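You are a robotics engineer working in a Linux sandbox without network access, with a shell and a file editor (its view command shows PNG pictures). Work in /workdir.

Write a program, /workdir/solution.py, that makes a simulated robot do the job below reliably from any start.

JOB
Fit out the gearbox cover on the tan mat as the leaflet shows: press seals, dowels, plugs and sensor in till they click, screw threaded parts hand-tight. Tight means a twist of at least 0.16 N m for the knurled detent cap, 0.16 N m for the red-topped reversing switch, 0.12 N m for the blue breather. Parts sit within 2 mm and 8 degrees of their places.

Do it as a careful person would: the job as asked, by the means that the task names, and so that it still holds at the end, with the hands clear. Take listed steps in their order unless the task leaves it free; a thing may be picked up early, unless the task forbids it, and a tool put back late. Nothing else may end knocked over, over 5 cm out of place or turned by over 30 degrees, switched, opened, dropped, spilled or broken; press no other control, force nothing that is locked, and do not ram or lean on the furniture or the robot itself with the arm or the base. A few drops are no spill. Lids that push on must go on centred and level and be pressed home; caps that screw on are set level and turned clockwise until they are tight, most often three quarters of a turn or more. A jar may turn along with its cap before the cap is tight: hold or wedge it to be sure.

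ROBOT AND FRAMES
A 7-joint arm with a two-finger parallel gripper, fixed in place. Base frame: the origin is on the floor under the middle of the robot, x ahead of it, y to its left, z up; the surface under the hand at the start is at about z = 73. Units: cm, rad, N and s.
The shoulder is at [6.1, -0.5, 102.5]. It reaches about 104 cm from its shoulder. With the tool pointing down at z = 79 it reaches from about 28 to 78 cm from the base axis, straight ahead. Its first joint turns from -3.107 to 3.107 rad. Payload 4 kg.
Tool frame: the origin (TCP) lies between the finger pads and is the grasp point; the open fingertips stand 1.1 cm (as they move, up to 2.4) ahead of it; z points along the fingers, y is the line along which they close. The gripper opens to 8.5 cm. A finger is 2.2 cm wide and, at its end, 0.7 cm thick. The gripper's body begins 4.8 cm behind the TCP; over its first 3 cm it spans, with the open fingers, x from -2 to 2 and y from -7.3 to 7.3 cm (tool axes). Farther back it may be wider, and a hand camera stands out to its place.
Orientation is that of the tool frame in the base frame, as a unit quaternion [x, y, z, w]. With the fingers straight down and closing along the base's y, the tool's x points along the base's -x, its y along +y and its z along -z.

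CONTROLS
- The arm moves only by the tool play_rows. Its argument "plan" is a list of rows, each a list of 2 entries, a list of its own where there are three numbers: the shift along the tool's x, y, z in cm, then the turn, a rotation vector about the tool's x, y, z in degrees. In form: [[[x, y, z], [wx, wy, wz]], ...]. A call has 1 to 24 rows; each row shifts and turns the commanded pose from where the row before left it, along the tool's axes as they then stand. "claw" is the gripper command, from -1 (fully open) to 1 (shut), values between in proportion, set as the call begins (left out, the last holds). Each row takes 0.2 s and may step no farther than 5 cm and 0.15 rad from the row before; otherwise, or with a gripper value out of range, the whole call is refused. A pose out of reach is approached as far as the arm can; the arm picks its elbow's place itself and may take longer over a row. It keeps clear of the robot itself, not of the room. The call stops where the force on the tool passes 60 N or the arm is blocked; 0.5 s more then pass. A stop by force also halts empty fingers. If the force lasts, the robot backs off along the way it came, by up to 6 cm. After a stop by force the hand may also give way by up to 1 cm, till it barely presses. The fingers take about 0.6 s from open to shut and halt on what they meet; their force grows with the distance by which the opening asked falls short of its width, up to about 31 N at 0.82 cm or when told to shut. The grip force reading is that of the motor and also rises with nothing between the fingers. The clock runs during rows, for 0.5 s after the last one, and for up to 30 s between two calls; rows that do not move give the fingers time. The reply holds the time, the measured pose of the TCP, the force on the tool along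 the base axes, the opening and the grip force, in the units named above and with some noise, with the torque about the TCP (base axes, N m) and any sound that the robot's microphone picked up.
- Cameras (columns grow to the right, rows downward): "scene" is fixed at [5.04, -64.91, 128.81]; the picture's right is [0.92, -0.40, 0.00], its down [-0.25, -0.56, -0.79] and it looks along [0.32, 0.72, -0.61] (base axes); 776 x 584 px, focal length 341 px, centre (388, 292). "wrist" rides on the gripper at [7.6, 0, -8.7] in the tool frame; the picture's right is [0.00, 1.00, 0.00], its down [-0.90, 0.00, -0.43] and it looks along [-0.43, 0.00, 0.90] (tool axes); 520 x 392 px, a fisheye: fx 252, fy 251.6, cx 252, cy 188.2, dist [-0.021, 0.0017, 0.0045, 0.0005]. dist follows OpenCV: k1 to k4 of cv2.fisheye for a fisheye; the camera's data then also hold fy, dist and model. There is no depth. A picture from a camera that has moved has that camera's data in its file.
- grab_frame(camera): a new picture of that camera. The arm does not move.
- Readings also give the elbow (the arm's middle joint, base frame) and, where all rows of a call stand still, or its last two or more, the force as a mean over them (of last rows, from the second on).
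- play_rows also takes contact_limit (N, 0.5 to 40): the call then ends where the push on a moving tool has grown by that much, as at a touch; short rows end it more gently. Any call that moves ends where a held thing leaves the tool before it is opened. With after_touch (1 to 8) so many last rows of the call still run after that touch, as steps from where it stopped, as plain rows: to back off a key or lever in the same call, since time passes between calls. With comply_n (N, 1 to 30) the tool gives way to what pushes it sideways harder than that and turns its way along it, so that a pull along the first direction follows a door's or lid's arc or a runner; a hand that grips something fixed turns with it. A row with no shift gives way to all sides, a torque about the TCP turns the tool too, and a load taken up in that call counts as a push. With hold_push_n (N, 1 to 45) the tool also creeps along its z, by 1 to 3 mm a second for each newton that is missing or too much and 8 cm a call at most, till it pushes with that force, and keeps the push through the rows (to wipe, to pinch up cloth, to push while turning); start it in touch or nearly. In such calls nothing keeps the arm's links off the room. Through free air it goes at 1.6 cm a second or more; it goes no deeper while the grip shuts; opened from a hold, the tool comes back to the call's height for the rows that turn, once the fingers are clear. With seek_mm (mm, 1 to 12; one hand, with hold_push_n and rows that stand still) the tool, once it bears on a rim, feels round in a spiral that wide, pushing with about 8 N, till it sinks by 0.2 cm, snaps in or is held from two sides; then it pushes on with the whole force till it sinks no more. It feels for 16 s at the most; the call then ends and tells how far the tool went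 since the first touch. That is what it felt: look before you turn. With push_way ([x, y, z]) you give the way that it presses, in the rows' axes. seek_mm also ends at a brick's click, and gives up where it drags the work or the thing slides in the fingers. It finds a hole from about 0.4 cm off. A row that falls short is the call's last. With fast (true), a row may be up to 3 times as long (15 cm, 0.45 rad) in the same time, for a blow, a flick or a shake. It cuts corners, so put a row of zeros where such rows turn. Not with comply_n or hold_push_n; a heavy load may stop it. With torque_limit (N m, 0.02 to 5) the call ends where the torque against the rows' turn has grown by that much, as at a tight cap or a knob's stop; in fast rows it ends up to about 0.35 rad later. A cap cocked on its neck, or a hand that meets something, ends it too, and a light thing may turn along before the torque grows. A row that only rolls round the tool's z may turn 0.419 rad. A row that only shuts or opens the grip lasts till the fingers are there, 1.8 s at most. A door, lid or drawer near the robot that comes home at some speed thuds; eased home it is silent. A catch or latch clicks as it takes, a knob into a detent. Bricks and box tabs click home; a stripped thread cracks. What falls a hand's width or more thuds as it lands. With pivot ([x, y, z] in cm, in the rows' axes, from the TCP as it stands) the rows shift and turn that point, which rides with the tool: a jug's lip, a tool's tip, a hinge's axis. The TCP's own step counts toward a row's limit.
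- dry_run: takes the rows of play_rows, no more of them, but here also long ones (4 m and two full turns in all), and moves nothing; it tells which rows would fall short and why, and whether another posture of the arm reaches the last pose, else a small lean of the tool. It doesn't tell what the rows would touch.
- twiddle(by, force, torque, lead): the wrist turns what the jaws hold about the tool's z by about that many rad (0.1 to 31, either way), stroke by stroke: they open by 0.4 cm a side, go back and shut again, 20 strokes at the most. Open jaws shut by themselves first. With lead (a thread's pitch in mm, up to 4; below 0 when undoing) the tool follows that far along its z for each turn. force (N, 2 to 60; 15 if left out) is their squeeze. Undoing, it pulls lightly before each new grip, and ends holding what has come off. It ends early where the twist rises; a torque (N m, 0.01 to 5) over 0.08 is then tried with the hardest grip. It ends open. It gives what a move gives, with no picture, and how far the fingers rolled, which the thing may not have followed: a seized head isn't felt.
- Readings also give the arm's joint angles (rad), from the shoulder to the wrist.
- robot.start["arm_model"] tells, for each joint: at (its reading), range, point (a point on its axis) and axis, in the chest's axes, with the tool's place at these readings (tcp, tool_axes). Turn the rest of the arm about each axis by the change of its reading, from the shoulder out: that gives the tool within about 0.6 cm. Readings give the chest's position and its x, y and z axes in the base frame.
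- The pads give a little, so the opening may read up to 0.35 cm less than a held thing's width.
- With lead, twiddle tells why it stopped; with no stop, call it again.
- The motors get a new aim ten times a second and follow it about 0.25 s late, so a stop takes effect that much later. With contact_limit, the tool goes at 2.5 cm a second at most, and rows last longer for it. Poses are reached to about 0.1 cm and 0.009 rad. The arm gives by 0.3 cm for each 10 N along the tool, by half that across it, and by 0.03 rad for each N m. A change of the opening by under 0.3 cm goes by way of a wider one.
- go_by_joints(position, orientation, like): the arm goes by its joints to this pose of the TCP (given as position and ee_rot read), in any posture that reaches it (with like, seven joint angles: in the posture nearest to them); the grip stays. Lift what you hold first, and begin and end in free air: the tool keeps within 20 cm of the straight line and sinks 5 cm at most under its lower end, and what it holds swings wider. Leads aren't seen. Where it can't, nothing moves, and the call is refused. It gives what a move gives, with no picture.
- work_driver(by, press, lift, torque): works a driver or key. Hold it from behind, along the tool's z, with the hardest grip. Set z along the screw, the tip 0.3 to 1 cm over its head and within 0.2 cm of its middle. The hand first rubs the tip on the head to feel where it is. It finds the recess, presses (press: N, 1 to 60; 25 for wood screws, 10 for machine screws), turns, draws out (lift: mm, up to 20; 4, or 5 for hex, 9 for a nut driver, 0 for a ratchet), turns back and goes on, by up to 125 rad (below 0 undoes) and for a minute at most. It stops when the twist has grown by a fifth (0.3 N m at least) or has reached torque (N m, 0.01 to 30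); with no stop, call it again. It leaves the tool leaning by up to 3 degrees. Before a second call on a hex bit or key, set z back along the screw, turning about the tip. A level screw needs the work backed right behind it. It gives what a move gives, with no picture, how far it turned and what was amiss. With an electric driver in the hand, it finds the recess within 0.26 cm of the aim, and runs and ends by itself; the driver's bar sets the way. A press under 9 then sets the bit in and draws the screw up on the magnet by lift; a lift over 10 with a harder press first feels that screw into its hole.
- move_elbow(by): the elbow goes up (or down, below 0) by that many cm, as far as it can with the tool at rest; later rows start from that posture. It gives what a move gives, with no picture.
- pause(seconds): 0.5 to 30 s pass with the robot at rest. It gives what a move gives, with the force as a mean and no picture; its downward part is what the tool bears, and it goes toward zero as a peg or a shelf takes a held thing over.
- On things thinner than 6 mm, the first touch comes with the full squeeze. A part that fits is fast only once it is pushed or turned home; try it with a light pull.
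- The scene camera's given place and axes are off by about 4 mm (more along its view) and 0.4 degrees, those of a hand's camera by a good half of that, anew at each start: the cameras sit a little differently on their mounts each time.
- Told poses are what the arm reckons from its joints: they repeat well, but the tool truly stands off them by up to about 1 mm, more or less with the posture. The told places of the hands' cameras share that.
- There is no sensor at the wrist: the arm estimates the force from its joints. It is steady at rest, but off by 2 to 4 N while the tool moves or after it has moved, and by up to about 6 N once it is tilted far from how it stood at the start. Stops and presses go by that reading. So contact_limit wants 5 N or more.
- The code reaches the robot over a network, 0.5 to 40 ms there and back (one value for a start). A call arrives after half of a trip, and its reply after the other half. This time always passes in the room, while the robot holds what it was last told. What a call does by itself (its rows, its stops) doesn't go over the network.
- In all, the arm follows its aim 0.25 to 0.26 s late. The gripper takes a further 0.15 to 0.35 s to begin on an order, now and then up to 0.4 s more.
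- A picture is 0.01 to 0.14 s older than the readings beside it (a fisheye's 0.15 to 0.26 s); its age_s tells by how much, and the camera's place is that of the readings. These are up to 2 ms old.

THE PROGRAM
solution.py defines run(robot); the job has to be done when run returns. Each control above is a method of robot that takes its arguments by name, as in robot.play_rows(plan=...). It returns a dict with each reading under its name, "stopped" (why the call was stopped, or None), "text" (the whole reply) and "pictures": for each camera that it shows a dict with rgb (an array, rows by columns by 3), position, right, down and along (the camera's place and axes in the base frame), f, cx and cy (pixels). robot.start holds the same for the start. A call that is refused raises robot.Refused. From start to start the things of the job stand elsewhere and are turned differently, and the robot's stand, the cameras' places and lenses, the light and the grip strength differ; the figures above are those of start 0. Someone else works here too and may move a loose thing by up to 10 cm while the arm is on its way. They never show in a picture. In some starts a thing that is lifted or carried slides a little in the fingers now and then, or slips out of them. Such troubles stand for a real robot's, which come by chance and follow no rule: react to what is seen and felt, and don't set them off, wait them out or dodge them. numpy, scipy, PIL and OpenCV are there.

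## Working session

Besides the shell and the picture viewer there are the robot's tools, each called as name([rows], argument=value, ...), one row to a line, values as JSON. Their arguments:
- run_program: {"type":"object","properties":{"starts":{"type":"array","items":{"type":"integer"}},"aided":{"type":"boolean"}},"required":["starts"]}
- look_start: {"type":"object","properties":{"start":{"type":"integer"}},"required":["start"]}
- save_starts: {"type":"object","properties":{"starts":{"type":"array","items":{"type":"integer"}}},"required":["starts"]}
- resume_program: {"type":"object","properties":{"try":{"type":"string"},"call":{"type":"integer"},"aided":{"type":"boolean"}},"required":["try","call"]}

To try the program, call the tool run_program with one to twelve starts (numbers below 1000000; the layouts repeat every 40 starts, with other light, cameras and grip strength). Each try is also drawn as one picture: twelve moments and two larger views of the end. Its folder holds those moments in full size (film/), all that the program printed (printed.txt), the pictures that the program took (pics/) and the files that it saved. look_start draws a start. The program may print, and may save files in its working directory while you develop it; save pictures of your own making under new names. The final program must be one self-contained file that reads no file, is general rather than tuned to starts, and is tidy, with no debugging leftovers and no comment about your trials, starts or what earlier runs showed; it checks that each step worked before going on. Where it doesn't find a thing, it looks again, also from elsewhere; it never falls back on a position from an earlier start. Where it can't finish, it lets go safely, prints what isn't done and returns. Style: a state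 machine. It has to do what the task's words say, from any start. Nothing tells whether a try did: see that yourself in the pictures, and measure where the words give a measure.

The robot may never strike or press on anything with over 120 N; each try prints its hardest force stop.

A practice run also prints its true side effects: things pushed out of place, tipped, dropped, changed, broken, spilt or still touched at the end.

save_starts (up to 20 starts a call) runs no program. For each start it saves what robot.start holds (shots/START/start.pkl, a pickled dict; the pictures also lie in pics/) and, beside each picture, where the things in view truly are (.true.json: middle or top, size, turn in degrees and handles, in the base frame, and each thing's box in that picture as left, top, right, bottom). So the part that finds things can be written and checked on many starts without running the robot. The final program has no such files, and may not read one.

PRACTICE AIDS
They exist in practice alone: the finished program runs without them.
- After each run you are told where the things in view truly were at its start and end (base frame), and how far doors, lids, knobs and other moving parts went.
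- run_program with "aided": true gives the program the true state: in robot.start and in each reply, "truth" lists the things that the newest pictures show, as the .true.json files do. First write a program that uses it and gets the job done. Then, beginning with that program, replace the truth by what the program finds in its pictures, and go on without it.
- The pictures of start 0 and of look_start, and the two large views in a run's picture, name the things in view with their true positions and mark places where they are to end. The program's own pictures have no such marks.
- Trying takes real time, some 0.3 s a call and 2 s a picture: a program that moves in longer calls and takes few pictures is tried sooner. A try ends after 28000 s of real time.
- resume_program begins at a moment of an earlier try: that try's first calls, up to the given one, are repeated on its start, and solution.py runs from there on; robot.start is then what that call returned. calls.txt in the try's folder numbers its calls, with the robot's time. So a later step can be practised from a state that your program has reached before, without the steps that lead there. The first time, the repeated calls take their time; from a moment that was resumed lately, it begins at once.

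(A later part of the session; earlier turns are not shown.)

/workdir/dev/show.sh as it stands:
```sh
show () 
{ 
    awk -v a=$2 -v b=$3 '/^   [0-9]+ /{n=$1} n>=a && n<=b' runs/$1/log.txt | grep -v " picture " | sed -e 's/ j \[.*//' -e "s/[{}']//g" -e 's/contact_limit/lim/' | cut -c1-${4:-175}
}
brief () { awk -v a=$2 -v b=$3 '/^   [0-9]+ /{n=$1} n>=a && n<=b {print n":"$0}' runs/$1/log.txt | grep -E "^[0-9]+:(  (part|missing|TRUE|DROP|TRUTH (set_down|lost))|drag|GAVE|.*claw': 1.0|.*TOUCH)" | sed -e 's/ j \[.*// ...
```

run_program(starts=[133,138,139,124,134,142,149,151,152,154,155,156])

```text
start 133: the program ran to its end; ended at 967 s after 394 calls; force stops 0; side effects: none; picture: runs/019_start133/film.png
truly, at the start (base frame, cm): large ball bearing middle [42.9, 40.9, 73.8], turned 5.0 degrees; small ball bearing middle [70.9, 1.1, 73.7], turned -85.0 degrees; detent plunger middle [79.0, 11.8, 74.9], turned 105.0 degrees; green detent spring middle [47.7, 31.2, 74.3], turned -160.0 degrees; large oil seal middle [62.9, 64.5, 73.6], turned -148.0 degrees; small oil seal middle [84.1, -2.8, 73.6], turned -46.0 degrees; hollow dowel middle [41.4, 49.5, 74.1], turned -37.0 degrees; hollow dowel middle [87.5, 1.3, 74.1], turned 107.0 degrees; yellow port plug middle [51.7, 27.3, 73.8], turned 177.0 degrees; yellow port plug middle [32.0, 39.7, 73.8], turned 32.0 degrees; yellow port plug middle [52.8, 55.3, 73.8], turned 26.0 degrees; knurled detent cap middle [39.7, 31.1, 74.3], turned 97.0 degrees; black speed sensor middle [56.6, 19.8, 75.2], turned 57.0 degrees; red-topped reversing switch middle [68.2, 12.9, 74.6], turned -141.0 degrees; blue breather middle [78.7, 1.1, 74.7], turned 127.0 degrees; bronze planet bush middle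 [26.2, 47.4, 74.2], turned 170.0 degrees
truly, at the end (base frame, cm): large ball bearing middle [62.6, 32.7, 77.0], turned -17.0 degrees; small ball bearing middle [70.0, 29.9, 76.9], turned -61.0 degrees; large oil seal middle [62.7, 32.7, 77.5], turned 179.0 degrees; small oil seal middle [70.0, 29.8, 77.5], turned -43.0 degrees; hollow dowel middle [55.7, 31.2, 77.3], turned -59.0 degrees; hollow dowel middle [81.8, 21.5, 77.4], turned 116.0 degrees; yellow port plug middle [63.8, 23.9, 77.3], turned 139.0 degrees; yellow port plug middle [59.5, 27.0, 77.3], turned 2.0 degrees; yellow port plug middle [68.9, 35.2, 77.3], turned 36.0 degrees; knurled detent cap middle [75.5, 26.6, 79.2], turned 79.0 degrees; black speed sensor middle [69.4, 21.9, 78.6], turned -45.0 degrees; red-topped reversing switch middle [73.0, 14.7, 78.4], turned -159.0 degrees; blue breather middle [76.5, 20.2, 78.8], turned 148.0 degrees; gearbox cover leaflet middle [84.1, 41.9, 86.3], turned -43.0 degrees
All parts are fitted.

start 138: the program ran to its end; ended at 984 s after 411 calls; force stops 0; side effects: none; picture: runs/019_start138/film.png
truly, at the start (base frame, cm): large ball bearing middle [37.9, 53.3, 73.8], turned -41.0 degrees; small ball bearing middle [94.0, 14.1, 73.7], turned -25.0 degrees; detent plunger middle [79.8, -1.5, 74.9], turned -27.0 degrees; green detent spring middle [35.7, 33.8, 74.3], turned -130.0 degrees; large oil seal middle [52.0, 57.7, 73.6], turned -175.0 degrees; small oil seal middle [62.1, 2.5, 73.6], turned -4.0 degrees; hollow dowel middle [47.5, 46.9, 74.1], turned -37.0 degrees; hollow dowel middle [35.6, 24.1, 74.1], turned 20.0 degrees; yellow port plug middle [49.0, 38.6, 73.8], turned 145.0 degrees; yellow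 port plug middle [32.6, 43.8, 73.8], turned 107.0 degrees; yellow port plug middle [37.8, 38.9, 73.8], turned 22.0 degrees; knurled detent cap middle [37.4, 28.9, 74.3], turned -80.0 degrees; black speed sensor middle [58.8, 14.5, 75.2], turned -93.0 degrees; red-topped reversing switch middle [76.5, 2.5, 74.6], turned -133.0 degrees; blue breather middle [86.4, 14.2, 74.7], turned 93.0 degrees
truly, at the end (base frame, cm): large ball bearing middle [55.6, 32.7, 77.0], turned -126.0 degrees; small ball bearing middle [62.9, 29.8, 76.9], turned -39.0 degrees; large oil seal middle [55.6, 32.7, 77.5], turned 168.0 degrees; small oil seal middle [62.9, 29.8, 77.5], turned -2.0 degrees; hollow dowel middle [48.6, 31.2, 77.3], turned -45.0 degrees; hollow dowel middle [74.8, 21.4, 77.3], turned 5.0 degrees; yellow port plug middle [56.7, 23.9, 77.3], turned 169.0 degrees; yellow port plug middle [52.5, 27.0, 77.3], turned 82.0 degrees; yellow port plug middle [61.8, 35.2, 77.3], turned 32.0 degrees; knurled detent cap middle [68.4, 26.6, 79.2], turned -97.0 degrees; black speed sensor middle [62.4, 21.9, 78.6], turned -45.0 degrees; red-topped reversing switch middle [65.9, 14.7, 78.4], turned -102.0 degrees; blue breather middle [69.4, 20.2, 78.8], turned 122.0 degrees; gearbox cover leaflet middle [77.2, 40.2, 86.3], turned -43.0 degrees
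All parts are fitted.

start 139: the program ran to its end; ended at 1140 s after 511 calls; force stops 0; side effects: none; picture: runs/019_start139/film.png
truly, at the start (base frame, cm): large ball bearing middle [56.9, 55.3, 73.8], turned -80.0 degrees; small ball bearing middle [96.7, 9.6, 73.7], turned -5.0 degrees; detent plunger middle [50.2, 20.7, 74.9], turned -143.0 degrees; green detent spring middle [56.0, 41.6, 74.3], turned -122.0 degrees; large oil seal middle [39.1, 37.2, 73.6], turned 118.0 degrees; small oil seal middle [72.9, -7.3, 73.6], turned 120.0 degrees; hollow dowel middle [48.0, 13.1, 74.1], turned 114.0 degrees; hollow dowel middle [80.8, 1.8, 74.1], turned 39.0 degrees; yellow port plug middle [46.7, 23.6, 73.8], turned -128.0 degrees; yellow port plug middle [53.8, 46.3, 73.8], turned -47.0 degrees; yellow port plug middle [59.1, 3.7, 73.8], turned 4.0 degrees; knurled detent cap middle [48.5, 35.1, 74.3], turned -23.0 degrees; black speed sensor middle [62.7, 10.1, 75.2], turned -31.0 degrees; red-topped reversing switch middle [65.0, -2.5, 74.6], turned -175.0 degrees; blue breather middle [75.2, 8.4, 74.1], turned -104.0 degrees
truly, at the end (base frame, cm): large ball bearing middle [59.1, 29.1, 77.0], turned -119.0 degrees; small ball bearing middle [66.4, 26.3, 76.9], turned -3.0 degrees; large oil seal middle [59.1, 29.1, 77.5], turned 101.0 degrees; small oil seal middle [66.5, 26.3, 77.5], turned 136.0 degrees; hollow dowel middle [52.1, 27.6, 77.3], turned 130.0 degrees; hollow dowel middle [78.3, 17.9, 77.3], turned 6.0 degrees; yellow port plug middle [60.2, 20.4, 77.3], turned -168.0 degrees; yellow port plug middle [56.0, 23.5, 77.3], turned -67.0 degrees; yellow port plug middle [65.3, 31.7, 77.3], turned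 60.0 degrees; knurled detent cap middle [72.0, 23.0, 79.2], turned -46.0 degrees; black speed sensor middle [65.9, 18.4, 78.6], turned -44.0 degrees; red-topped reversing switch middle [69.4, 11.2, 78.4], turned -163.0 degrees; blue breather middle [73.0, 16.7, 78.8], turned -25.0 degrees; gearbox cover leaflet middle [81.3, 37.4, 86.3], turned -47.0 degrees
All parts are fitted.

start 124: the program ran to its end; ended at 980 s after 423 calls; force stops 0; side effects: none; picture: runs/019_start124/film.png
truly, at the start (base frame, cm): large ball bearing middle [49.5, 59.6, 73.8], turned 82.0 degrees; small ball bearing middle [50.1, 8.2, 73.7], turned -30.0 degrees; detent plunger middle [66.1, 29.4, 73.6], turned -121.0 degrees; green detent spring middle [34.2, 21.2, 74.3], turned -48.0 degrees; large oil seal middle [25.9, 31.8, 73.6], turned 135.0 degrees; small oil seal middle [67.2, -6.7, 73.6], turned 4.0 degrees; hollow dowel middle [53.2, 0.7, 74.1], turned 27.0 degrees; hollow dowel middle [38.5, 23.8, 74.1], turned 16.0 degrees; yellow port plug middle [46.9, 50.9, 73.8], turned 93.0 degrees; yellow port plug middle [31.6, 36.3, 73.8], turned -109.0 degrees; yellow port plug middle [44.0, 19.5, 73.8], turned 37.0 degrees; knurled detent cap middle [45.3, 38.3, 74.3], turned -91.0 degrees; black speed sensor middle [74.2, -2.0, 75.2], turned -153.0 degrees; red-topped reversing switch middle [80.4, 1.1, 74.6], turned -20.0 degrees; blue breather middle [59.5, -2.6, 74.7], turned 81.0 degrees; bronze planet bush middle [15.6, 43.8, 74.2], turned 170.0 degrees
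truly, at the end (base frame, cm): large ball bearing middle [52.0, 29.1, 77.0], turned 60.0 degrees; small ball bearing middle [59.4, 26.3, 76.9], turned -14.0 degrees; large oil seal middle [52.0, 29.1, 77.5], turned 111.0 degrees; small oil seal middle [59.4, 26.3, 77.5], turned 27.0 degrees; hollow dowel middle [71.2, 17.9, 77.3], turned 49.0 degrees; hollow dowel middle [45.1, 27.7, 77.3], turned 22.0 degrees; yellow port plug middle [48.9, 23.5, 77.3], turned 71.0 degrees; yellow port plug middle [58.3, 31.7, 77.3], turned -105.0 degrees; yellow port plug middle [53.2, 20.4, 77.3], turned 5.0 degrees; knurled detent cap middle [64.9, 23.0, 79.2], turned -109.0 degrees; black speed sensor middle [58.8, 18.4, 78.6], turned -46.0 degrees; red-topped reversing switch middle [62.4, 11.2, 78.4], turned 13.0 degrees; blue breather middle [65.9, 16.7, 78.8], turned 101.0 degrees; gearbox cover leaflet middle [73.2, 37.9, 86.3], turned -45.0 degrees
All parts are fitted.

start 134: the program ran to its end; ended at 963 s after 399 calls; force stops 0; side effects: none; picture: runs/019_start134/film.png
truly, at the start (base frame, cm): large ball bearing middle [30.9, 22.8, 73.8], turned 11.0 degrees; small ball bearing middle [60.6, -3.1, 73.7], turned -109.0 degrees; detent plunger middle [53.2, 1.5, 74.9], turned 26.0 degrees; green detent spring middle [62.8, -14.9, 74.3], turned 33.0 degrees; large oil seal middle [32.6, 37.3, 73.6], turned -137.0 degrees; small oil seal middle [74.9, 2.1, 73.6], turned -133.0 degrees; hollow dowel middle [34.4, 12.6, 74.1], turned -139.0 degrees; hollow dowel middle [71.7, -3.9, 74.1], turned -71.0 degrees; yellow port plug middle [41.5, 33.6, 73.8], turned -72.0 degrees; yellow port plug middle [34.8, 50.9, 73.8], turned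 -84.0 degrees; yellow port plug middle [45.5, 3.5, 73.8], turned 174.0 degrees; knurled detent cap middle [50.0, 51.0, 74.3], turned -126.0 degrees; black speed sensor middle [87.3, 14.1, 75.2], turned 145.0 degrees; red-topped reversing switch middle [65.7, -9.6, 74.6], turned 157.0 degrees; blue breather middle [39.4, 10.1, 74.7], turned 39.0 degrees; gearbox cover leaflet middle [70.5, 34.8, 86.3], turned -46.0 degrees
truly, at the end (base frame, cm): large ball bearing middle [48.5, 25.6, 77.0], turned -33.0 degrees; small ball bearing middle [55.9, 22.7, 76.9], turned -109.0 degrees; large oil seal middle [48.5, 25.6, 77.5], turned -161.0 degrees; small oil seal middle [55.9, 22.8, 77.5], turned -97.0 degrees; hollow dowel middle [41.5, 24.1, 77.3], turned -130.0 degrees; hollow dowel middle [67.7, 14.3, 77.3], turned -54.0 degrees; yellow port plug middle [45.4, 19.9, 77.3], turned -89.0 degrees; yellow port plug middle [49.6, 16.8, 77.3], turned 160.0 degrees; yellow port plug middle [54.7, 28.1, 77.3], turned -134.0 degrees; knurled detent cap middle [61.4, 19.5, 79.2], turned 150.0 degrees; black speed sensor middle [55.3, 14.8, 78.6], turned -46.0 degrees; red-topped reversing switch middle [58.8, 7.6, 78.4], turned -165.0 degrees; blue breather middle [62.4, 13.1, 78.8], turned 40.0 degrees; gearbox cover leaflet middle [70.5, 34.8, 86.3], turned -46.0 degrees
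All parts are fitted.

start 142: the program ran to its end; ended at 1136 s after 486 calls; force stops 0; side effects: none; picture: runs/019_start142/film.png
truly, at the start (base frame, cm): large ball bearing middle [36.4, 26.1, 73.8], turned -121.0 degrees; small ball bearing middle [70.0, -5.1, 73.7], turned -125.0 degrees; detent plunger middle [46.6, 17.2, 74.9], turned -61.0 degrees; green detent spring middle [42.3, 15.4, 74.3], turned -98.0 degrees; large oil seal middle [28.0, 38.3, 73.6], turned -7.0 degrees; small oil seal middle [61.2, -1.7, 73.6], turned -100.0 degrees; hollow dowel middle [50.9, 42.5, 74.1], turned -123.0 degrees; yellow port plug middle [46.8, 7.5, 73.8], turned -32.0 degrees; yellow port plug middle [27.8, 27.3, 73.8], turned 112.0 degrees; yellow port plug middle [42.0, 47.7, 73.8], turned -167.0 degrees; knurled detent cap middle [38.8, 42.7, 74.3], turned 122.0 degrees; black speed sensor middle [91.7, 13.3, 75.2], turned 83.0 degrees; red-topped reversing switch middle [65.5, -9.8, 74.6], turned 77.0 degrees; blue breather middle [53.3, 6.5, 74.7], turned 88.0 degrees; bronze planet bush middle [15.6, 43.8, 74.2], turned 170.0 degrees; planet gear middle [25.1, 52.0, 74.2], turned 42.0 degrees
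truly, at the end (base frame, cm): large ball bearing middle [52.0, 29.1, 77.0], turned -130.0 degrees; small ball bearing middle [59.4, 26.3, 76.9], turned -109.0 degrees; large oil seal middle [52.0, 29.1, 77.5], turned -34.0 degrees; small oil seal middle [59.4, 26.3, 77.5], turned -93.0 degrees; hollow dowel middle [45.1, 27.7, 77.3], turned -131.0 degrees; hollow dowel middle [71.2, 17.9, 77.3], turned -85.0 degrees; yellow port plug middle [58.3, 31.7, 77.3], turned 20.0 degrees; yellow port plug middle [48.9, 23.5, 77.3], turned 88.0 degrees; yellow port plug middle [53.2, 20.4, 77.3], turned 133.0 degrees; knurled detent cap middle [64.9, 23.0, 79.2], turned 100.0 degrees; black speed sensor middle [58.8, 18.4, 78.6], turned -45.0 degrees; red-topped reversing switch middle [62.4, 11.2, 78.4], turned 76.0 degrees; blue breather middle [65.9, 16.7, 78.8], turned 66.0 degrees; gearbox cover leaflet middle [74.5, 38.6, 86.3], turned -45.0 degrees
All parts are fitted.

start 149: the program ran to its end; ended at 922 s after 383 calls; force stops 0; side effects: none; picture: runs/019_start149/film.png
truly, at the start (base frame, cm): large ball bearing middle [32.0, 39.9, 73.8], turned -117.0 degrees; small ball bearing middle [64.1, -5.7, 73.7], turned 156.0 degrees; detent plunger middle [84.7, 12.3, 74.9], turned -49.0 degrees; green detent spring middle [42.4, 20.8, 74.3], turned -70.0 degrees; large oil seal middle [34.2, 26.3, 73.6], turned -84.0 degrees; small oil seal middle [79.2, 7.1, 73.6], turned 108.0 degrees; hollow dowel middle [55.1, 8.7, 74.1], turned 41.0 degrees; hollow dowel middle [40.5, 30.9, 74.1], turned -10.0 degrees; yellow port plug middle [27.2, 34.0, 73.8], turned 33.0 degrees; yellow port plug middle [43.7, 39.7, 73.8], turned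 48.0 degrees; yellow port plug middle [64.6, 4.3, 73.8], turned 60.0 degrees; knurled detent cap middle [49.0, 61.1, 74.3], turned -160.0 degrees; black speed sensor middle [75.5, 14.9, 75.2], turned 21.0 degrees; red-topped reversing switch middle [51.7, 5.4, 74.6], turned 62.0 degrees; blue breather middle [72.1, -1.5, 74.7], turned 26.0 degrees
truly, at the end (base frame, cm): large ball bearing middle [52.1, 29.1, 77.0], turned -133.0 degrees; small ball bearing middle [59.4, 26.3, 76.9], turned -169.0 degrees; large oil seal middle [52.0, 29.1, 77.5], turned -95.0 degrees; small oil seal middle [59.4, 26.3, 77.5], turned 143.0 degrees; hollow dowel middle [45.1, 27.7, 77.3], turned 50.0 degrees; hollow dowel middle [71.2, 17.9, 77.4], turned 28.0 degrees; yellow port plug middle [48.9, 23.5, 77.3], turned 3.0 degrees; yellow port plug middle [58.3, 31.7, 77.3], turned 63.0 degrees; yellow port plug middle [53.2, 20.4, 77.3], turned 81.0 degrees; knurled detent cap middle [64.9, 23.0, 79.2], turned 156.0 degrees; black speed sensor middle [58.8, 18.4, 78.6], turned -45.0 degrees; red-topped reversing switch middle [62.4, 11.2, 78.4], turned 77.0 degrees; blue breather middle [65.9, 16.7, 78.8], turned 46.0 degrees; gearbox cover leaflet middle [73.3, 37.9, 86.3], turned -44.0 degrees
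All parts are fitted.

start 151: the program ran to its end; ended at 894 s after 379 calls; force stops 0; side effects: none; picture: runs/019_start151/film.png
truly, at the start (base frame, cm): large ball bearing middle [51.6, 39.1, 73.8], turned 69.0 degrees; small ball bearing middle [55.1, 2.6, 73.7], turned -168.0 degrees; detent plunger middle [44.1, 15.1, 74.9], turned 32.0 degrees; green detent spring middle [32.5, 26.6, 74.3], turned -127.0 degrees; large oil seal middle [38.6, 30.7, 73.6], turned -52.0 degrees; small oil seal middle [85.4, -1.1, 73.6], turned -94.0 degrees; hollow dowel middle [30.1, 37.9, 74.1], turned -124.0 degrees; hollow dowel middle [48.4, 13.3, 74.1], turned 72.0 degrees; yellow port plug middle [46.8, 33.3, 73.8], turned 128.0 degrees; yellow port plug middle [33.1, 19.9, 73.8], turned 97.0 degrees; yellow port plug middle [60.2, -1.5, 73.8], turned 139.0 degrees; knurled detent cap middle [37.7, 45.2, 74.3], turned -143.0 degrees; black speed sensor middle [55.6, 11.2, 75.2], turned -140.0 degrees; red-topped reversing switch middle [46.0, 9.4, 74.6], turned -120.0 degrees; blue breather middle [77.4, -7.1, 74.7], turned 171.0 degrees
truly, at the end (base frame, cm): large ball bearing middle [55.6, 25.6, 77.0], turned 52.0 degrees; small ball bearing middle [62.9, 22.8, 76.9], turned -149.0 degrees; large oil seal middle [55.6, 25.6, 77.5], turned -74.0 degrees; small oil seal middle [62.9, 22.8, 77.5], turned -97.0 degrees; hollow dowel middle [74.8, 14.4, 77.3], turned -170.0 degrees; hollow dowel middle [48.6, 24.1, 77.3], turned 86.0 degrees; yellow port plug middle [56.7, 16.8, 77.3], turned 77.0 degrees; yellow port plug middle [52.5, 19.9, 77.3], turned 97.0 degrees; yellow port plug middle [61.8, 28.1, 77.3], turned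 -145.0 degrees; knurled detent cap middle [68.4, 19.5, 79.2], turned -176.0 degrees; black speed sensor middle [62.4, 14.9, 78.6], turned -45.0 degrees; red-topped reversing switch middle [65.9, 7.6, 78.4], turned -166.0 degrees; blue breather middle [69.4, 13.2, 78.8], turned 177.0 degrees; gearbox cover leaflet middle [76.8, 34.3, 86.3], turned -45.0 degrees
All parts are fitted.

start 152: the program ran to its end; ended at 891 s after 364 calls; force stops 0; side effects: none; picture: runs/019_start152/film.png
truly, at the start (base frame, cm): large ball bearing middle [45.1, 44.7, 73.8], turned 176.0 degrees; small ball bearing middle [39.9, 14.0, 73.7], turned -55.0 degrees; detent plunger middle [69.3, 3.7, 74.9], turned -159.0 degrees; green detent spring middle [33.4, 23.1, 74.3], turned 110.0 degrees; large oil seal middle [30.5, 44.4, 73.6], turned -10.0 degrees; small oil seal middle [62.9, -2.1, 73.6], turned -53.0 degrees; hollow dowel middle [39.5, 59.8, 74.1], turned 34.0 degrees; hollow dowel middle [75.2, 7.9, 74.1], turned -13.0 degrees; yellow port plug middle [27.8, 35.7, 73.8], turned 119.0 degrees; yellow port plug middle [44.8, 9.3, 73.8], turned 79.0 degrees; yellow port plug middle [30.9, 27.1, 73.8], turned -178.0 degrees; knurled detent cap middle [34.7, 33.2, 74.3], turned -131.0 degrees; black speed sensor middle [80.1, 17.1, 75.2], turned 136.0 degrees; red-topped reversing switch middle [53.2, 5.9, 74.6], turned 175.0 degrees; blue breather middle [49.8, 13.8, 74.7], turned -45.0 degrees; bronze planet bush middle [12.0, 47.4, 74.2], turned 170.0 degrees
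truly, at the end (base frame, cm): large ball bearing middle [48.5, 32.7, 77.0], turned 119.0 degrees; small ball bearing middle [55.9, 29.8, 76.9], turned -30.0 degrees; large oil seal middle [48.5, 32.7, 77.5], turned -36.0 degrees; small oil seal middle [55.9, 29.8, 77.5], turned -34.0 degrees; hollow dowel middle [67.6, 21.4, 77.4], turned -10.0 degrees; hollow dowel middle [41.5, 31.2, 77.3], turned 32.0 degrees; yellow port plug middle [49.6, 23.9, 77.3], turned 59.0 degrees; yellow port plug middle [54.7, 35.2, 77.3], turned 131.0 degrees; yellow port plug middle [45.4, 27.0, 77.3], turned 168.0 degrees; knurled detent cap middle [61.4, 26.6, 79.2], turned -118.0 degrees; black speed sensor middle [55.3, 21.9, 78.6], turned -45.0 degrees; red-topped reversing switch middle [58.8, 14.7, 78.4], turned -162.0 degrees; blue breather middle [62.4, 20.2, 78.8], turned -39.0 degrees; gearbox cover leaflet middle [67.5, 44.1, 86.3], turned -45.0 degrees
All parts are fitted.

start 154: the program ran to its end; ended at 994 s after 432 calls; force stops 0; side effects: none; picture: runs/019_start154/film.png
truly, at the start (base frame, cm): large ball bearing middle [30.7, 55.7, 73.8], turned 10.0 degrees; small ball bearing middle [73.8, 11.1, 73.7], turned 148.0 degrees; detent plunger middle [74.7, 30.7, 74.9], turned -150.0 degrees; green detent spring middle [44.9, 27.6, 74.3], turned 70.0 degrees; large oil seal middle [35.5, 64.4, 73.6], turned 32.0 degrees; small oil seal middle [59.8, 15.9, 73.6], turned -28.0 degrees; hollow dowel middle [44.0, 54.5, 74.1], turned -168.0 degrees; hollow dowel middle [67.9, 10.2, 74.1], turned -57.0 degrees; yellow port plug middle [44.2, 66.1, 73.8], turned 34.0 degrees; yellow port plug middle [36.0, 50.8, 73.8], turned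 8.0 degrees; yellow port plug middle [48.2, 56.7, 73.8], turned 76.0 degrees; knurled detent cap middle [26.8, 46.9, 74.3], turned -120.0 degrees; black speed sensor middle [51.9, 17.9, 75.2], turned 128.0 degrees; red-topped reversing switch middle [71.0, 4.5, 74.6], turned 103.0 degrees; blue breather middle [48.0, 21.0, 74.7], turned 42.0 degrees
truly, at the end (base frame, cm): large ball bearing middle [52.0, 43.3, 77.0], turned -27.0 degrees; small ball bearing middle [59.4, 40.4, 76.9], turned 159.0 degrees; large oil seal middle [52.1, 43.3, 77.5], turned 2.0 degrees; small oil seal middle [59.4, 40.4, 77.5], turned -20.0 degrees; hollow dowel middle [71.2, 32.0, 77.3], turned 171.0 degrees; hollow dowel middle [45.1, 41.8, 77.3], turned -20.0 degrees; yellow port plug middle [53.2, 34.5, 77.3], turned -49.0 degrees; yellow port plug middle [48.9, 37.6, 77.2], turned -11.0 degrees; yellow port plug middle [58.3, 45.8, 77.3], turned 95.0 degrees; knurled detent cap middle [64.9, 37.2, 79.2], turned -152.0 degrees; black speed sensor middle [58.8, 32.5, 78.6], turned -45.0 degrees; red-topped reversing switch middle [62.4, 25.3, 78.4], turned 32.0 degrees; blue breather middle [65.9, 30.8, 78.8], turned 105.0 degrees; gearbox cover leaflet middle [73.2, 53.5, 86.3], turned -45.0 degrees
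All parts are fitted.

start 155: the program ran to its end; ended at 1003 s after 429 calls; force stops 0; side effects: none; picture: runs/019_start155/film.png
truly, at the start (base frame, cm): large ball bearing middle [42.9, 51.3, 73.8], turned -33.0 degrees; small ball bearing middle [83.6, 10.3, 73.7], turned -23.0 degrees; detent plunger middle [53.8, 12.6, 74.9], turned -152.0 degrees; green detent spring middle [24.3, 36.5, 74.3], turned -3.0 degrees; large oil seal middle [35.0, 42.2, 73.6], turned -67.0 degrees; small oil seal middle [63.2, 4.4, 73.6], turned 171.0 degrees; hollow dowel middle [48.0, 47.7, 74.1], turned -154.0 degrees; hollow dowel middle [47.3, 22.0, 74.1], turned 46.0 degrees; yellow port plug middle [50.2, 65.4, 73.8], turned -172.0 degrees; yellow port plug middle [36.8, 31.6, 73.8], turned -99.0 degrees; yellow port plug middle [48.0, 56.4, 73.8], turned 36.0 degrees; knurled detent cap middle [33.5, 56.6, 74.3], turned 102.0 degrees; black speed sensor middle [75.5, 7.2, 75.2], turned 8.0 degrees; red-topped reversing switch middle [85.2, 17.5, 74.6], turned -19.0 degrees; blue breather middle [52.4, 18.4, 74.7], turned -174.0 degrees
truly, at the end (base frame, cm): large ball bearing middle [52.0, 36.2, 77.0], turned -55.0 degrees; small ball bearing middle [59.4, 33.4, 76.9], turned -29.0 degrees; large oil seal middle [52.1, 36.2, 77.5], turned -84.0 degrees; small oil seal middle [59.4, 33.4, 77.5], turned -177.0 degrees; hollow dowel middle [71.2, 24.9, 77.3], turned -172.0 degrees; hollow dowel middle [45.1, 34.7, 77.3], turned 56.0 degrees; yellow port plug middle [53.2, 27.4, 77.3], turned 147.0 degrees; yellow port plug middle [58.3, 38.7, 77.3], turned -79.0 degrees; yellow port plug middle [48.9, 30.5, 77.3], turned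 21.0 degrees; knurled detent cap middle [64.9, 30.1, 79.2], turned 25.0 degrees; black speed sensor middle [58.8, 25.4, 78.6], turned -45.0 degrees; red-topped reversing switch middle [62.4, 18.2, 78.4], turned -35.0 degrees; blue breather middle [65.9, 23.7, 78.8], turned -172.0 degrees; gearbox cover leaflet middle [74.2, 44.9, 86.3], turned -45.0 degrees
All parts are fitted.

start 156: the program ran to its end; ended at 1040 s after 435 calls; force stops 0; side effects: none; picture: runs/019_start156/film.png
truly, at the start (base frame, cm): large ball bearing middle [43.4, 73.3, 73.8], turned 89.0 degrees; small ball bearing middle [88.0, 28.3, 73.7], turned -62.0 degrees; detent plunger middle [77.9, 11.2, 74.9], turned -139.0 degrees; green detent spring middle [44.3, 50.4, 74.3], turned -36.0 degrees; large oil seal middle [34.3, 63.9, 73.6], turned -12.0 degrees; small oil seal middle [68.6, 4.7, 73.6], turned -35.0 degrees; hollow dowel middle [36.8, 38.8, 74.1], turned 159.0 degrees; hollow dowel middle [55.3, 16.1, 74.1], turned 57.0 degrees; yellow port plug middle [29.0, 40.1, 73.8], turned -127.0 degrees; yellow port plug middle [22.6, 51.6, 73.8], turned -84.0 degrees; yellow port plug middle [36.9, 47.7, 73.8], turned -134.0 degrees; knurled detent cap middle [42.7, 33.3, 74.3], turned -138.0 degrees; black speed sensor middle [60.9, 11.5, 75.2], turned 5.0 degrees; red-topped reversing switch middle [52.0, 23.1, 74.6], turned 28.0 degrees; blue breather middle [50.8, 29.0, 74.7], turned -81.0 degrees; bronze planet bush middle [15.6, 58.0, 74.2], turned 170.0 degrees
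truly, at the end (base frame, cm): large ball bearing middle [52.0, 43.3, 77.0], turned 103.0 degrees; small ball bearing middle [59.4, 40.4, 76.9], turned -56.0 degrees; large oil seal middle [52.1, 43.3, 77.5], turned -77.0 degrees; small oil seal middle [59.4, 40.4, 77.5], turned -24.0 degrees; hollow dowel middle [45.1, 41.8, 77.3], turned 152.0 degrees; hollow dowel middle [71.2, 32.0, 77.3], turned 63.0 degrees; yellow port plug middle [48.9, 37.6, 77.3], turned -148.0 degrees; yellow port plug middle [53.2, 34.5, 77.3], turned -179.0 degrees; yellow port plug middle [58.3, 45.8, 77.3], turned -120.0 degrees; knurled detent cap middle [64.9, 37.2, 79.2], turned -142.0 degrees; black speed sensor middle [58.8, 32.5, 78.6], turned -45.0 degrees; red-topped reversing switch middle [62.4, 25.3, 78.4], turned 29.0 degrees; blue breather middle [65.9, 30.8, 78.8], turned -94.0 degrees; gearbox cover leaflet middle [69.6, 55.3, 86.3], turned -48.0 degrees
All parts are fitted.
```

```bash
cd /workdir && cp solution.py dev/good_019.py && cp -r src dev/src_019
python dev/sum.py 'runs/019_*'; ls runs/019_start133; cat runs/019_start133/printed.txt; grep -h "twiddle" runs/019_start133/log.txt | cut -c1-260; sed -n 1,12p runs/019_start133/calls.txt | cut -c1-200
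```

```text
== 019_start124 find_cover survey
  detent plunger/detent @105: approach inspect re inspect re inspect OK press done
== 019_start133 find_cover survey
== 019_start134 find_cover survey
  large ball bearing/large @24: approach pick lost search OK press done
== 019_start138 find_cover survey
== 019_start139 find_cover survey
  large ball bearing/large @24: approach pick search re OK press done
  blue breather/vent @238: OK seek take_out lost search re inspect OK seek start_thread screw press done
  hollow dowel/dowel 2 @387: (re)* OK seek press done
== 019_start142 find_cover survey
  blue breather/vent @189: approach inspect approach search approach (inspect re)* inspect OK start_thread screw press done
== 019_start149 find_cover survey
== 019_start151 find_cover survey
== 019_start152 find_cover survey
== 019_start154 find_cover survey
  large oil seal/large @64: approach pick carry lost search approach inspect OK press done
== 019_start155 find_cover survey
  large ball bearing/large @24: approach pick search OK press done
== 019_start156 find_cover survey
  large ball bearing/large @24: approach pick search re OK press done
  black speed sensor/sensor @279: approach pick lost search OK press done
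calls.txt
data.pkl
film
film.png
log.txt
pics
printed.txt
solution.py
All parts are fitted.
   200 t419 twiddle {'by': 24.0, 'lead': 1.5, 'torque': 0.22} p[75.36, 26.53, 81.72] f[1, 0, 1] w4.76 g0.1 fingers rolled: 14.137 | strokes: 6
   201 t455 twiddle {'by': 24.0, 'lead': 1.5, 'torque': 0.22} p[75.32, 26.48, 81.81] f[1, 0, 0] w4.56 g0.0 fingers rolled: 3.159 | strokes: 4 | stopped: the twist at the wrist rose to the torque asked for
   228 t558 twiddle {'by': 24.0, 'lead': 1.5, 'torque': 0.17} p[76.38, 20.15, 81.64] f[1, 0, 1] w3.76 g0.0 fingers rolled: 14.137 | strokes: 6
   229 t594 twiddle {'by': 24.0, 'lead': 1.5, 'torque': 0.17} p[76.44, 20.18, 81.55] f[1, -1, 0] w3.76 g0.0 fingers rolled: 3.159 | strokes: 4 | stopped: the twist at the wrist rose to the torque asked for
   256 t692 twiddle {'by': 24.0, 'lead': 1.5, 'torque': 0.22} p[72.96, 14.63, 80.28] f[1, 0, 0] w4.12 g0.1 fingers rolled: 14.312 | strokes: 6
   257 t719 twiddle {'by': 24.0, 'lead': 1.5, 'torque': 0.22} p[73.0, 14.75, 80.22] f[1, 0, 0] w4.12 g0.0 fingers rolled: 2.496 | strokes: 3 | stopped: the twist at the wrist rose to the torque asked for
1 2.1 s play_rows
2 9.8 s go_by_joints
3 11.5 s play_rows
4 11.6 s grab_frame
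5 16.7 s play_rows
6 16.8 s grab_frame
7 18.6 s play_rows
8 18.6 s grab_frame
9 22.0 s play_rows
10 22.0 s grab_frame
11 25.6 s play_rows
12 25.6 s grab_frame
```

View /workdir/runs/019_start133/film.png

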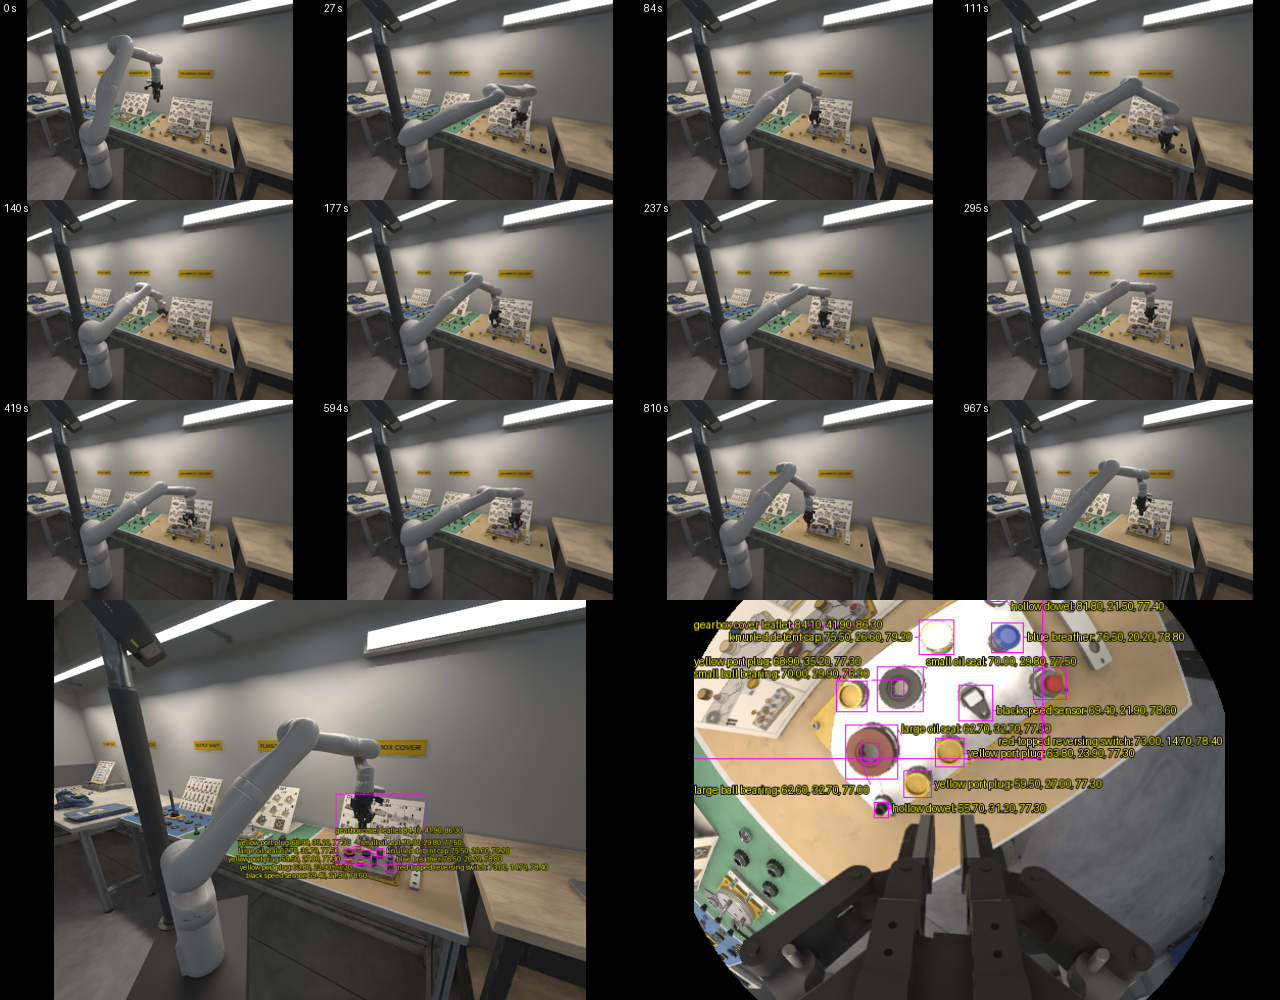

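```bash
cd /workdir && . dev/show.sh; echo 134; show 019_start134 24 36; echo 139; show 019_start139 24 33; echo ...; show 019_start139 238 262 ; echo ...;  show 019_start139 387 440 | grep -v "^   [0-9]"; echo 156;  show 019_start156 279 292
```

```text
134
  missing [] odd []
next_step  sw -0 tilt 12
approach large ball bearing/large sw -0 tilt 12
   25 t74 14 claw: -0.46 p[30.95, 22.81, 81.82] f[2, 1, -1] w6.24 g0.1 
pick large ball bearing/large sw 0 tilt -0
  part [30.93 22.89 73.  ] axis [0. 0. 1.] q 1.65 grip cost 0.00 w 4.7 open 6.2 tilt 0
   27 t75 1 claw: -0.46 p[30.96, 22.93, 79.87] f[1, 2, -1] w6.24 g0.0 
   28 t76 1  p[30.91, 22.87, 78.06] f[1, -1, -2] w6.21 g0.1 
   29 t77 5 lim: 10 p[30.96, 22.89, 75.96] f[0, 0, 0] w6.21 g0.1 
   30 t79 3 claw: 1.0 p[30.95, 22.9, 75.96] f[1, 0, -1] w4.67 g37.9 
   31 t81 4  p[30.95, 22.9, 78.97] f[2, 0, -1] w0.0 g28.5 stopped in row 4: the held thing left the tool; the commanded pose is now the measured one
lost large ball bearing/large sw 0 tilt -0
   32 t83 5  p[30.96, 22.9, 78.98] f[1, 0, -1] w0.0 g28.7 
   33 t84 1  p[30.97, 22.89, 82.02] f[0, 0, -2] w0.0 g27.9 
search large ball bearing/large sw 0 tilt -0
   34 t86 11 claw: -1.0 p[26.96, 25.65, 84.93] f[1, 1, -3] w8.51 g0.0 
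   36 t91 18 claw: -1.0 p[30.57, 16.0, 84.87] f[1, 0, -1] w8.51 g0.1 
139
  missing [] odd []
next_step  sw 0 tilt 24
approach large ball bearing/large sw 0 tilt 24
   25 t73 15 claw: -0.46 p[56.34, 54.67, 81.69] f[-1, -1, 0] w6.21 g0.1 
pick large ball bearing/large sw -0 tilt 9
  part [57.   55.34 73.  ] axis [0. 0. 1.] q 1.59 grip cost 1.31 w 4.7 open 6.2 tilt 9
   27 t75 1 claw: -0.46 p[56.48, 54.76, 79.89] f[0, 0, 0] w6.21 g0.2 
   28 t76 1  p[56.68, 55.09, 78.2] f[-1, 0, -1] w6.23 g0.0 
   29 t77 5 lim: 10 p[57.01, 55.24, 75.93] f[0, 0, -1] w6.21 g0.0 
   30 t78 1  p[56.89, 55.15, 75.94] f[1, 0, -1] w6.21 g0.0 
   31 t79 1  p[56.88, 55.35, 76.02] f[-1, -1, -1] w6.21 g0.0 
   32 t79 1  p[56.93, 55.24, 75.9] f[0, 0, 0] w6.21 g0.1 
   33 t81 3 claw: 1.0 p[56.94, 55.25, 75.94] f[0, 0, 0] w0.0 g29.7 
...
   238 t502 1  p[72.09, 23.17, 87.07] f[0, 2, 0] w1.45 g0.0 
done knurled detent cap/detent sw 0 tilt -0
next_step knurled detent cap/detent sw 0 tilt -0
approach blue breather/vent sw 0 tilt -0
   239 t508 13 claw: 0.25 p[74.65, 9.37, 83.48] f[1, 1, 0] w3.25 g0.0 
pick blue breather/vent sw -60 tilt 0
  part [74.53  9.14 73.  ] axis [0. 0. 1.] q 2.71 grip cost 1.80 w 2.48 open 4.0 tilt 0
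   241 t511 1 claw: 0.06 p[74.49, 9.11, 81.33] f[1, 0, 1] w4.03 g0.0 
   242 t512 1  p[74.56, 9.13, 79.71] f[0, 0, 0] w4.03 g0.1 
   243 t514 5 lim: 10 p[74.51, 9.2, 77.26] f[-1, 1, 2] w4.03 g0.0 
   244 t514 1  p[74.52, 9.16, 77.39] f[-1, 1, 1] w4.03 g0.2 
   245 t516 3 claw: 1.0 p[74.52, 9.16, 77.38] f[-1, 1, 1] w2.15 g36.6 
   246 t517 4  p[74.57, 9.09, 80.44] f[0, 0, -2] w2.15 g36.5 
carry blue breather/vent sw -60 tilt 0
   247 t520 11  p[73.09, 16.82, 85.08] f[0, -1, 0] w2.15 g37.2 
set_in blue breather/vent sw -0 tilt -0
   248 t521 5 lim: 8 p[73.14, 16.74, 83.0] f[1, 0, 0] w2.15 g36.6 
   249 t524 9 lim: 6 p[73.04, 16.7, 82.46] f[-1, 1, 1] w2.15 g36.7 stopped in row 8: TOUCH
   250 t530 2 hold_push_n: 9, seek_mm: 6 p[73.22, 17.26, 83.33] f[0, 1, 0] w0.0 g27.1 the tool went since the first touch: [0.16, 0.53, 0.9] | stopped in row 2: the held thing
take_out blue breather/vent sw -1 tilt 1
   251 t532 6 lim: 15 p[73.18, 17.26, 85.28] f[0, 0, -1] w0.0 g27.0 
lost blue breather/vent sw -1 tilt 1
   252 t533 5  p[73.18, 17.25, 85.26] f[0, 0, -1] w0.0 g26.7 
   253 t534 1  p[73.16, 17.19, 88.27] f[1, 0, 0] w0.0 g26.5 
search blue breather/vent sw -1 tilt 0
   254 t536 10 claw: -1.0 p[70.43, 22.37, 84.91] f[0, 0, 0] w8.53 g0.0 
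   256 t540 18 claw: -1.0 p[69.93, 10.44, 84.87] f[-1, 1, -1] w8.53 g0.0 
   258 t546 22 claw: -1.0 p[67.71, 22.5, 85.98] f[1, 1, 1] w8.53 g0.1 
   260 t548 6 claw: -1.0 p[56.78, 31.83, 86.06] f[0, 0, -1] w8.53 g0.0 
   262 t552 14 claw: -1.0 p[58.82, 19.33, 91.99] f[0, 2, -1] w8.53 g0.0 
...
done hollow dowel/dowel 1 sw 0 tilt 0
next_step hollow dowel/dowel 1 sw 0 tilt 0
approach hollow dowel/dowel 2 sw 0 tilt 0
pick hollow dowel/dowel 2 sw -0 tilt 6
  part [80.95  1.87 73.  ] axis [0. 0. 1.] q 2.02 grip cost 0.33 w 1.4 open 2.9 tilt 6
set_down hollow dowel/dowel 2 sw 0 tilt 6
approach hollow dowel/dowel 2 sw -15 tilt 6
pick hollow dowel/dowel 2 sw -0 tilt 6
  part [71.52 -3.85 73.  ] axis [0. 0. 1.] q 2.04 grip cost 0.21 w 1.4 open 2.9 tilt 6
set_down hollow dowel/dowel 2 sw -0 tilt 6
approach hollow dowel/dowel 2 sw -15 tilt 5
pick hollow dowel/dowel 2 sw -0 tilt 6
  part [71.48 -3.77 73.  ] axis [0. 0. 1.] q 2.05 grip cost 0.21 w 1.4 open 2.9 tilt 6
set_down hollow dowel/dowel 2 sw 0 tilt 6
approach hollow dowel/dowel 2 sw -15 tilt 6
pick hollow dowel/dowel 2 sw -0 tilt 6
  part [71.56 -3.81 73.  ] axis [0. 0. 1.] q 2.02 grip cost 0.21 w 1.4 open 2.9 tilt 6
carry hollow dowel/dowel 2 sw 0 tilt 6
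set_in hollow dowel/dowel 2 sw -0 tilt 6
156
   279 t748 1  p[62.28, 25.24, 86.61] f[1, 0, -1] w1.09 g0.1 
done red-topped reversing switch/switch sw -0 tilt -0
next_step red-topped reversing switch/switch sw -0 tilt -0
approach black speed sensor/sensor sw -0 tilt -0
   280 t750 5 claw: 0.26 p[60.83, 12.22, 83.8] f[1, 0, -1] w3.16 g0.0 
pick black speed sensor/sensor sw -7 tilt 0
  part [60.82 12.31 73.  ] axis [0. 0. 1.] q 2.01 grip cost 0.02 w 1.65 open 3.1 tilt 0
   282 t751 1 claw: 0.26 p[60.81, 12.3, 81.86] f[0, 0, -1] w3.16 g0.0 
   283 t752 1  p[60.88, 12.27, 79.96] f[0, 0, 0] w3.16 g0.0 
   284 t753 5 lim: 10 p[60.79, 12.26, 77.79] f[0, 0, -1] w3.16 g0.1 
   285 t754 1  p[60.81, 12.4, 77.8] f[0, -1, -1] w3.16 g0.0 
   286 t755 1  p[60.77, 12.27, 77.82] f[0, 0, -1] w3.16 g0.1 
   287 t756 1  p[60.9, 12.36, 77.82] f[0, -1, -1] w3.16 g0.0 
   288 t757 3 claw: 1.0 p[60.9, 12.36, 77.81] f[0, 0, -1] w1.6 g20.3 
   289 t758 4  p[60.87, 12.34, 80.8] f[0, 0, -3] w0.0 g16.0 
lost black speed sensor/sensor sw -6 tilt -0
   290 t759 5  p[60.87, 12.33, 80.79] f[1, 0, -3] w0.0 g16.1 stopped in row 1: the held thing left the tool; the commanded pose is now the measured one
   291 t760 1  p[60.86, 12.34, 83.87] f[1, -1, -2] w0.0 g16.3 
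search black speed sensor/sensor sw -6 tilt 0
   292 t762 10 claw: -1.0 p[58.21, 17.58, 84.8] f[2, -1, -2] w8.52 g0.1 
```

```bash
cd /workdir && . dev/show.sh; echo 142; show 019_start142 189 290 | grep -v "^   [0-9]"; echo 154; show 019_start154 64 76; echo 155; show 019_start155 24 33; echo 156; show 019_start156 24 33
```

```text
142
done knurled detent cap/detent sw 0 tilt -0
next_step knurled detent cap/detent sw 0 tilt -0
approach blue breather/vent sw 0 tilt -0
inspect blue breather/vent sw 0 tilt -0
  missing [] odd [(blue breathe, [53.4, 6.4, 74.7], [0.0, 0.0, -1.0], 2888, 1503)]
approach blue breather/vent sw 64 tilt 12
search blue breather/vent sw -0 tilt -35
  missing [] odd [(blue breathe, [49.7, 2.4, 74.7], [0.0, 0.0, -1.0], 2074, 2318)]
approach blue breather/vent sw 92 tilt 12
inspect blue breather/vent sw 92 tilt 12
  missing [] odd [(blue breathe, [49.8, 2.5, 74.7], [0.0, 0.0, -1.0], 3083, 1498)]
approach blue breather/vent sw 64 tilt 12
pick blue breather/vent sw 0 tilt -40
  part [49.59  2.5  76.4 ] axis [ 0.  0. -1.] q 0.50 grip cost 7.09 w 2.48 open 4.0 tilt -40
set_down blue breather/vent sw -0 tilt -40
inspect blue breather/vent sw 50 tilt 80
  missing [] odd [(blue breathe, [56.9, 3.9, 74.7], [0.0, 0.0, -1.0], 2089, 1506)]
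approach blue breather/vent sw 63 tilt 12
pick blue breather/vent sw -0 tilt -29
  part [56.54  3.83 76.4 ] axis [ 0.  0. -1.] q 1.43 grip cost 7.29 w 2.48 open 4.0 tilt -30
set_down blue breather/vent sw -0 tilt -30
inspect blue breather/vent sw 50 tilt 80
  missing [] odd [(blue breathe, [65.2, 1.1, 74.1], [-0.88, 0.33, 0.34], 4008, 1790)]
approach blue breather/vent sw 63 tilt 12
pick blue breather/vent sw -2 tilt 55
  part [66.58  0.41 73.51] axis [-0.87  0.36  0.34] q 2.31 grip cost 3.51 w 2.486304738420678 open 4.8 tilt 55
set_down blue breather/vent sw -5 tilt 55
inspect blue breather/vent sw 15 tilt -14
  missing [] odd [(blue breathe, [62.0, -0.7, 74.2], [-0.14, 0.99, 0.0], 3287, 1899)]
approach blue breather/vent sw 62 tilt 12
pick blue breather/vent sw 94 tilt -25
  part [62.15 -2.41 74.24] axis [-0.14  0.99  0.  ] q 2.07 grip cost 3.40 w 2.486304738420685 open 4.0 tilt -25
set_down blue breather/vent sw 97 tilt -25
154
   64 t126 1  p[59.37, 40.46, 83.65] f[2, 0, 0] w1.87 g0.1 
done small ball bearing/small sw 0 tilt 0
next_step small ball bearing/small sw 0 tilt 0
approach large oil seal/large sw 0 tilt 0
   65 t130 13 claw: -0.69 p[35.66, 64.25, 81.53] f[0, 0, -2] w7.25 g0.0 
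pick large oil seal/large sw 45 tilt 3
  part [35.58 64.41 73.  ] axis [0. 0. 1.] q 1.73 grip cost 0.16 w 5.7 open 7.2 tilt 0
   67 t131 1 claw: -0.69 p[35.62, 64.33, 79.41] f[1, 2, -1] w7.25 g0.0 
   68 t132 1  p[35.6, 64.5, 77.62] f[-1, 0, 3] w7.25 g0.1 
   69 t134 5 lim: 10 p[35.57, 64.34, 75.19] f[1, -2, 0] w7.25 g0.1 
   70 t134 1  p[35.53, 64.44, 75.41] f[1, -1, 0] w7.25 g0.0 
   71 t135 1  p[35.65, 64.38, 75.34] f[1, -1, 1] w7.25 g0.0 
   72 t136 1  p[35.57, 64.4, 75.39] f[1, -1, 0] w7.25 g0.1 
   73 t137 3 claw: -0.08 p[35.61, 64.43, 75.5] f[1, 0, 2] w4.73 g2.7 
   74 t139 4  p[35.57, 64.41, 78.38] f[-1, -2, -2] w4.75 g2.9 
carry large oil seal/large sw 45 tilt -0
   75 t140 14  p[39.69, 59.32, 79.49] f[0, 0, 0] w4.61 g0.2 stopped in row 5: the held thing left the tool; the commanded pose is now the measured one
lost large oil seal/large sw 34 tilt 0
   76 t142 5  p[39.39, 59.46, 79.45] f[-1, -1, 0] w4.61 g0.0 
155
  missing [] odd []
next_step  sw 0 tilt 18
approach large ball bearing/large sw 0 tilt 18
   25 t73 14 claw: -0.46 p[43.01, 51.37, 81.79] f[0, -1, 0] w6.21 g0.0 
pick large ball bearing/large sw -0 tilt -0
  part [42.96 51.29 73.  ] axis [0. 0. 1.] q 1.72 grip cost 0.13 w 4.7 open 6.2 tilt 0
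   27 t75 1 claw: -0.46 p[42.92, 51.33, 79.97] f[0, 0, 0] w6.24 g0.0 
   28 t76 1  p[42.98, 51.27, 78.12] f[0, -1, 0] w6.24 g0.1 
   29 t77 5 lim: 10 p[42.89, 51.26, 75.77] f[0, 0, 2] w6.21 g0.0 
   30 t78 1  p[43.0, 51.25, 75.91] f[0, 0, 0] w6.24 g0.1 
   31 t79 1  p[43.0, 51.36, 75.93] f[0, -1, 0] w6.21 g0.0 
   32 t80 1  p[42.95, 51.32, 75.94] f[0, -1, 0] w6.24 g0.0 
   33 t81 3 claw: 1.0 p[42.94, 51.28, 75.87] f[0, -1, 0] w0.0 g26.6 
156
  missing [] odd []
next_step  sw -0 tilt 18
approach large ball bearing/large sw -0 tilt 18
   25 t70 16 claw: -0.46 p[43.5, 70.04, 81.42] f[1, -1, -1] w6.21 g0.0 
pick large ball bearing/large sw 31 tilt 26
  part [43.49 73.16 73.  ] axis [0. 0. 1.] q 0.84 grip cost 2.31 w 4.7 open 6.2 tilt 26
   27 t72 1 claw: -0.46 p[43.58, 70.91, 79.72] f[0, 0, -2] w6.24 g0.1 
   28 t72 1  p[43.6, 71.68, 78.02] f[0, 0, 0] w6.24 g0.0 
   29 t74 5 lim: 10 p[43.54, 72.65, 75.97] f[0, -1, 0] w6.21 g0.1 
   30 t76 3 claw: 1.0 p[43.52, 72.64, 76.02] f[0, 1, -1] w0.0 g14.3 
   31 t78 3 claw: -0.46 p[43.52, 72.64, 76.02] f[0, 1, -1] w6.21 g0.1 
   32 t79 2  p[43.6, 71.79, 77.81] f[1, 0, -2] w6.21 g0.2 
   33 t80 2  p[43.64, 70.9, 79.56] f[1, 0, -2] w6.21 g0.0 
search large ball bearing/large sw 31 tilt 26
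```

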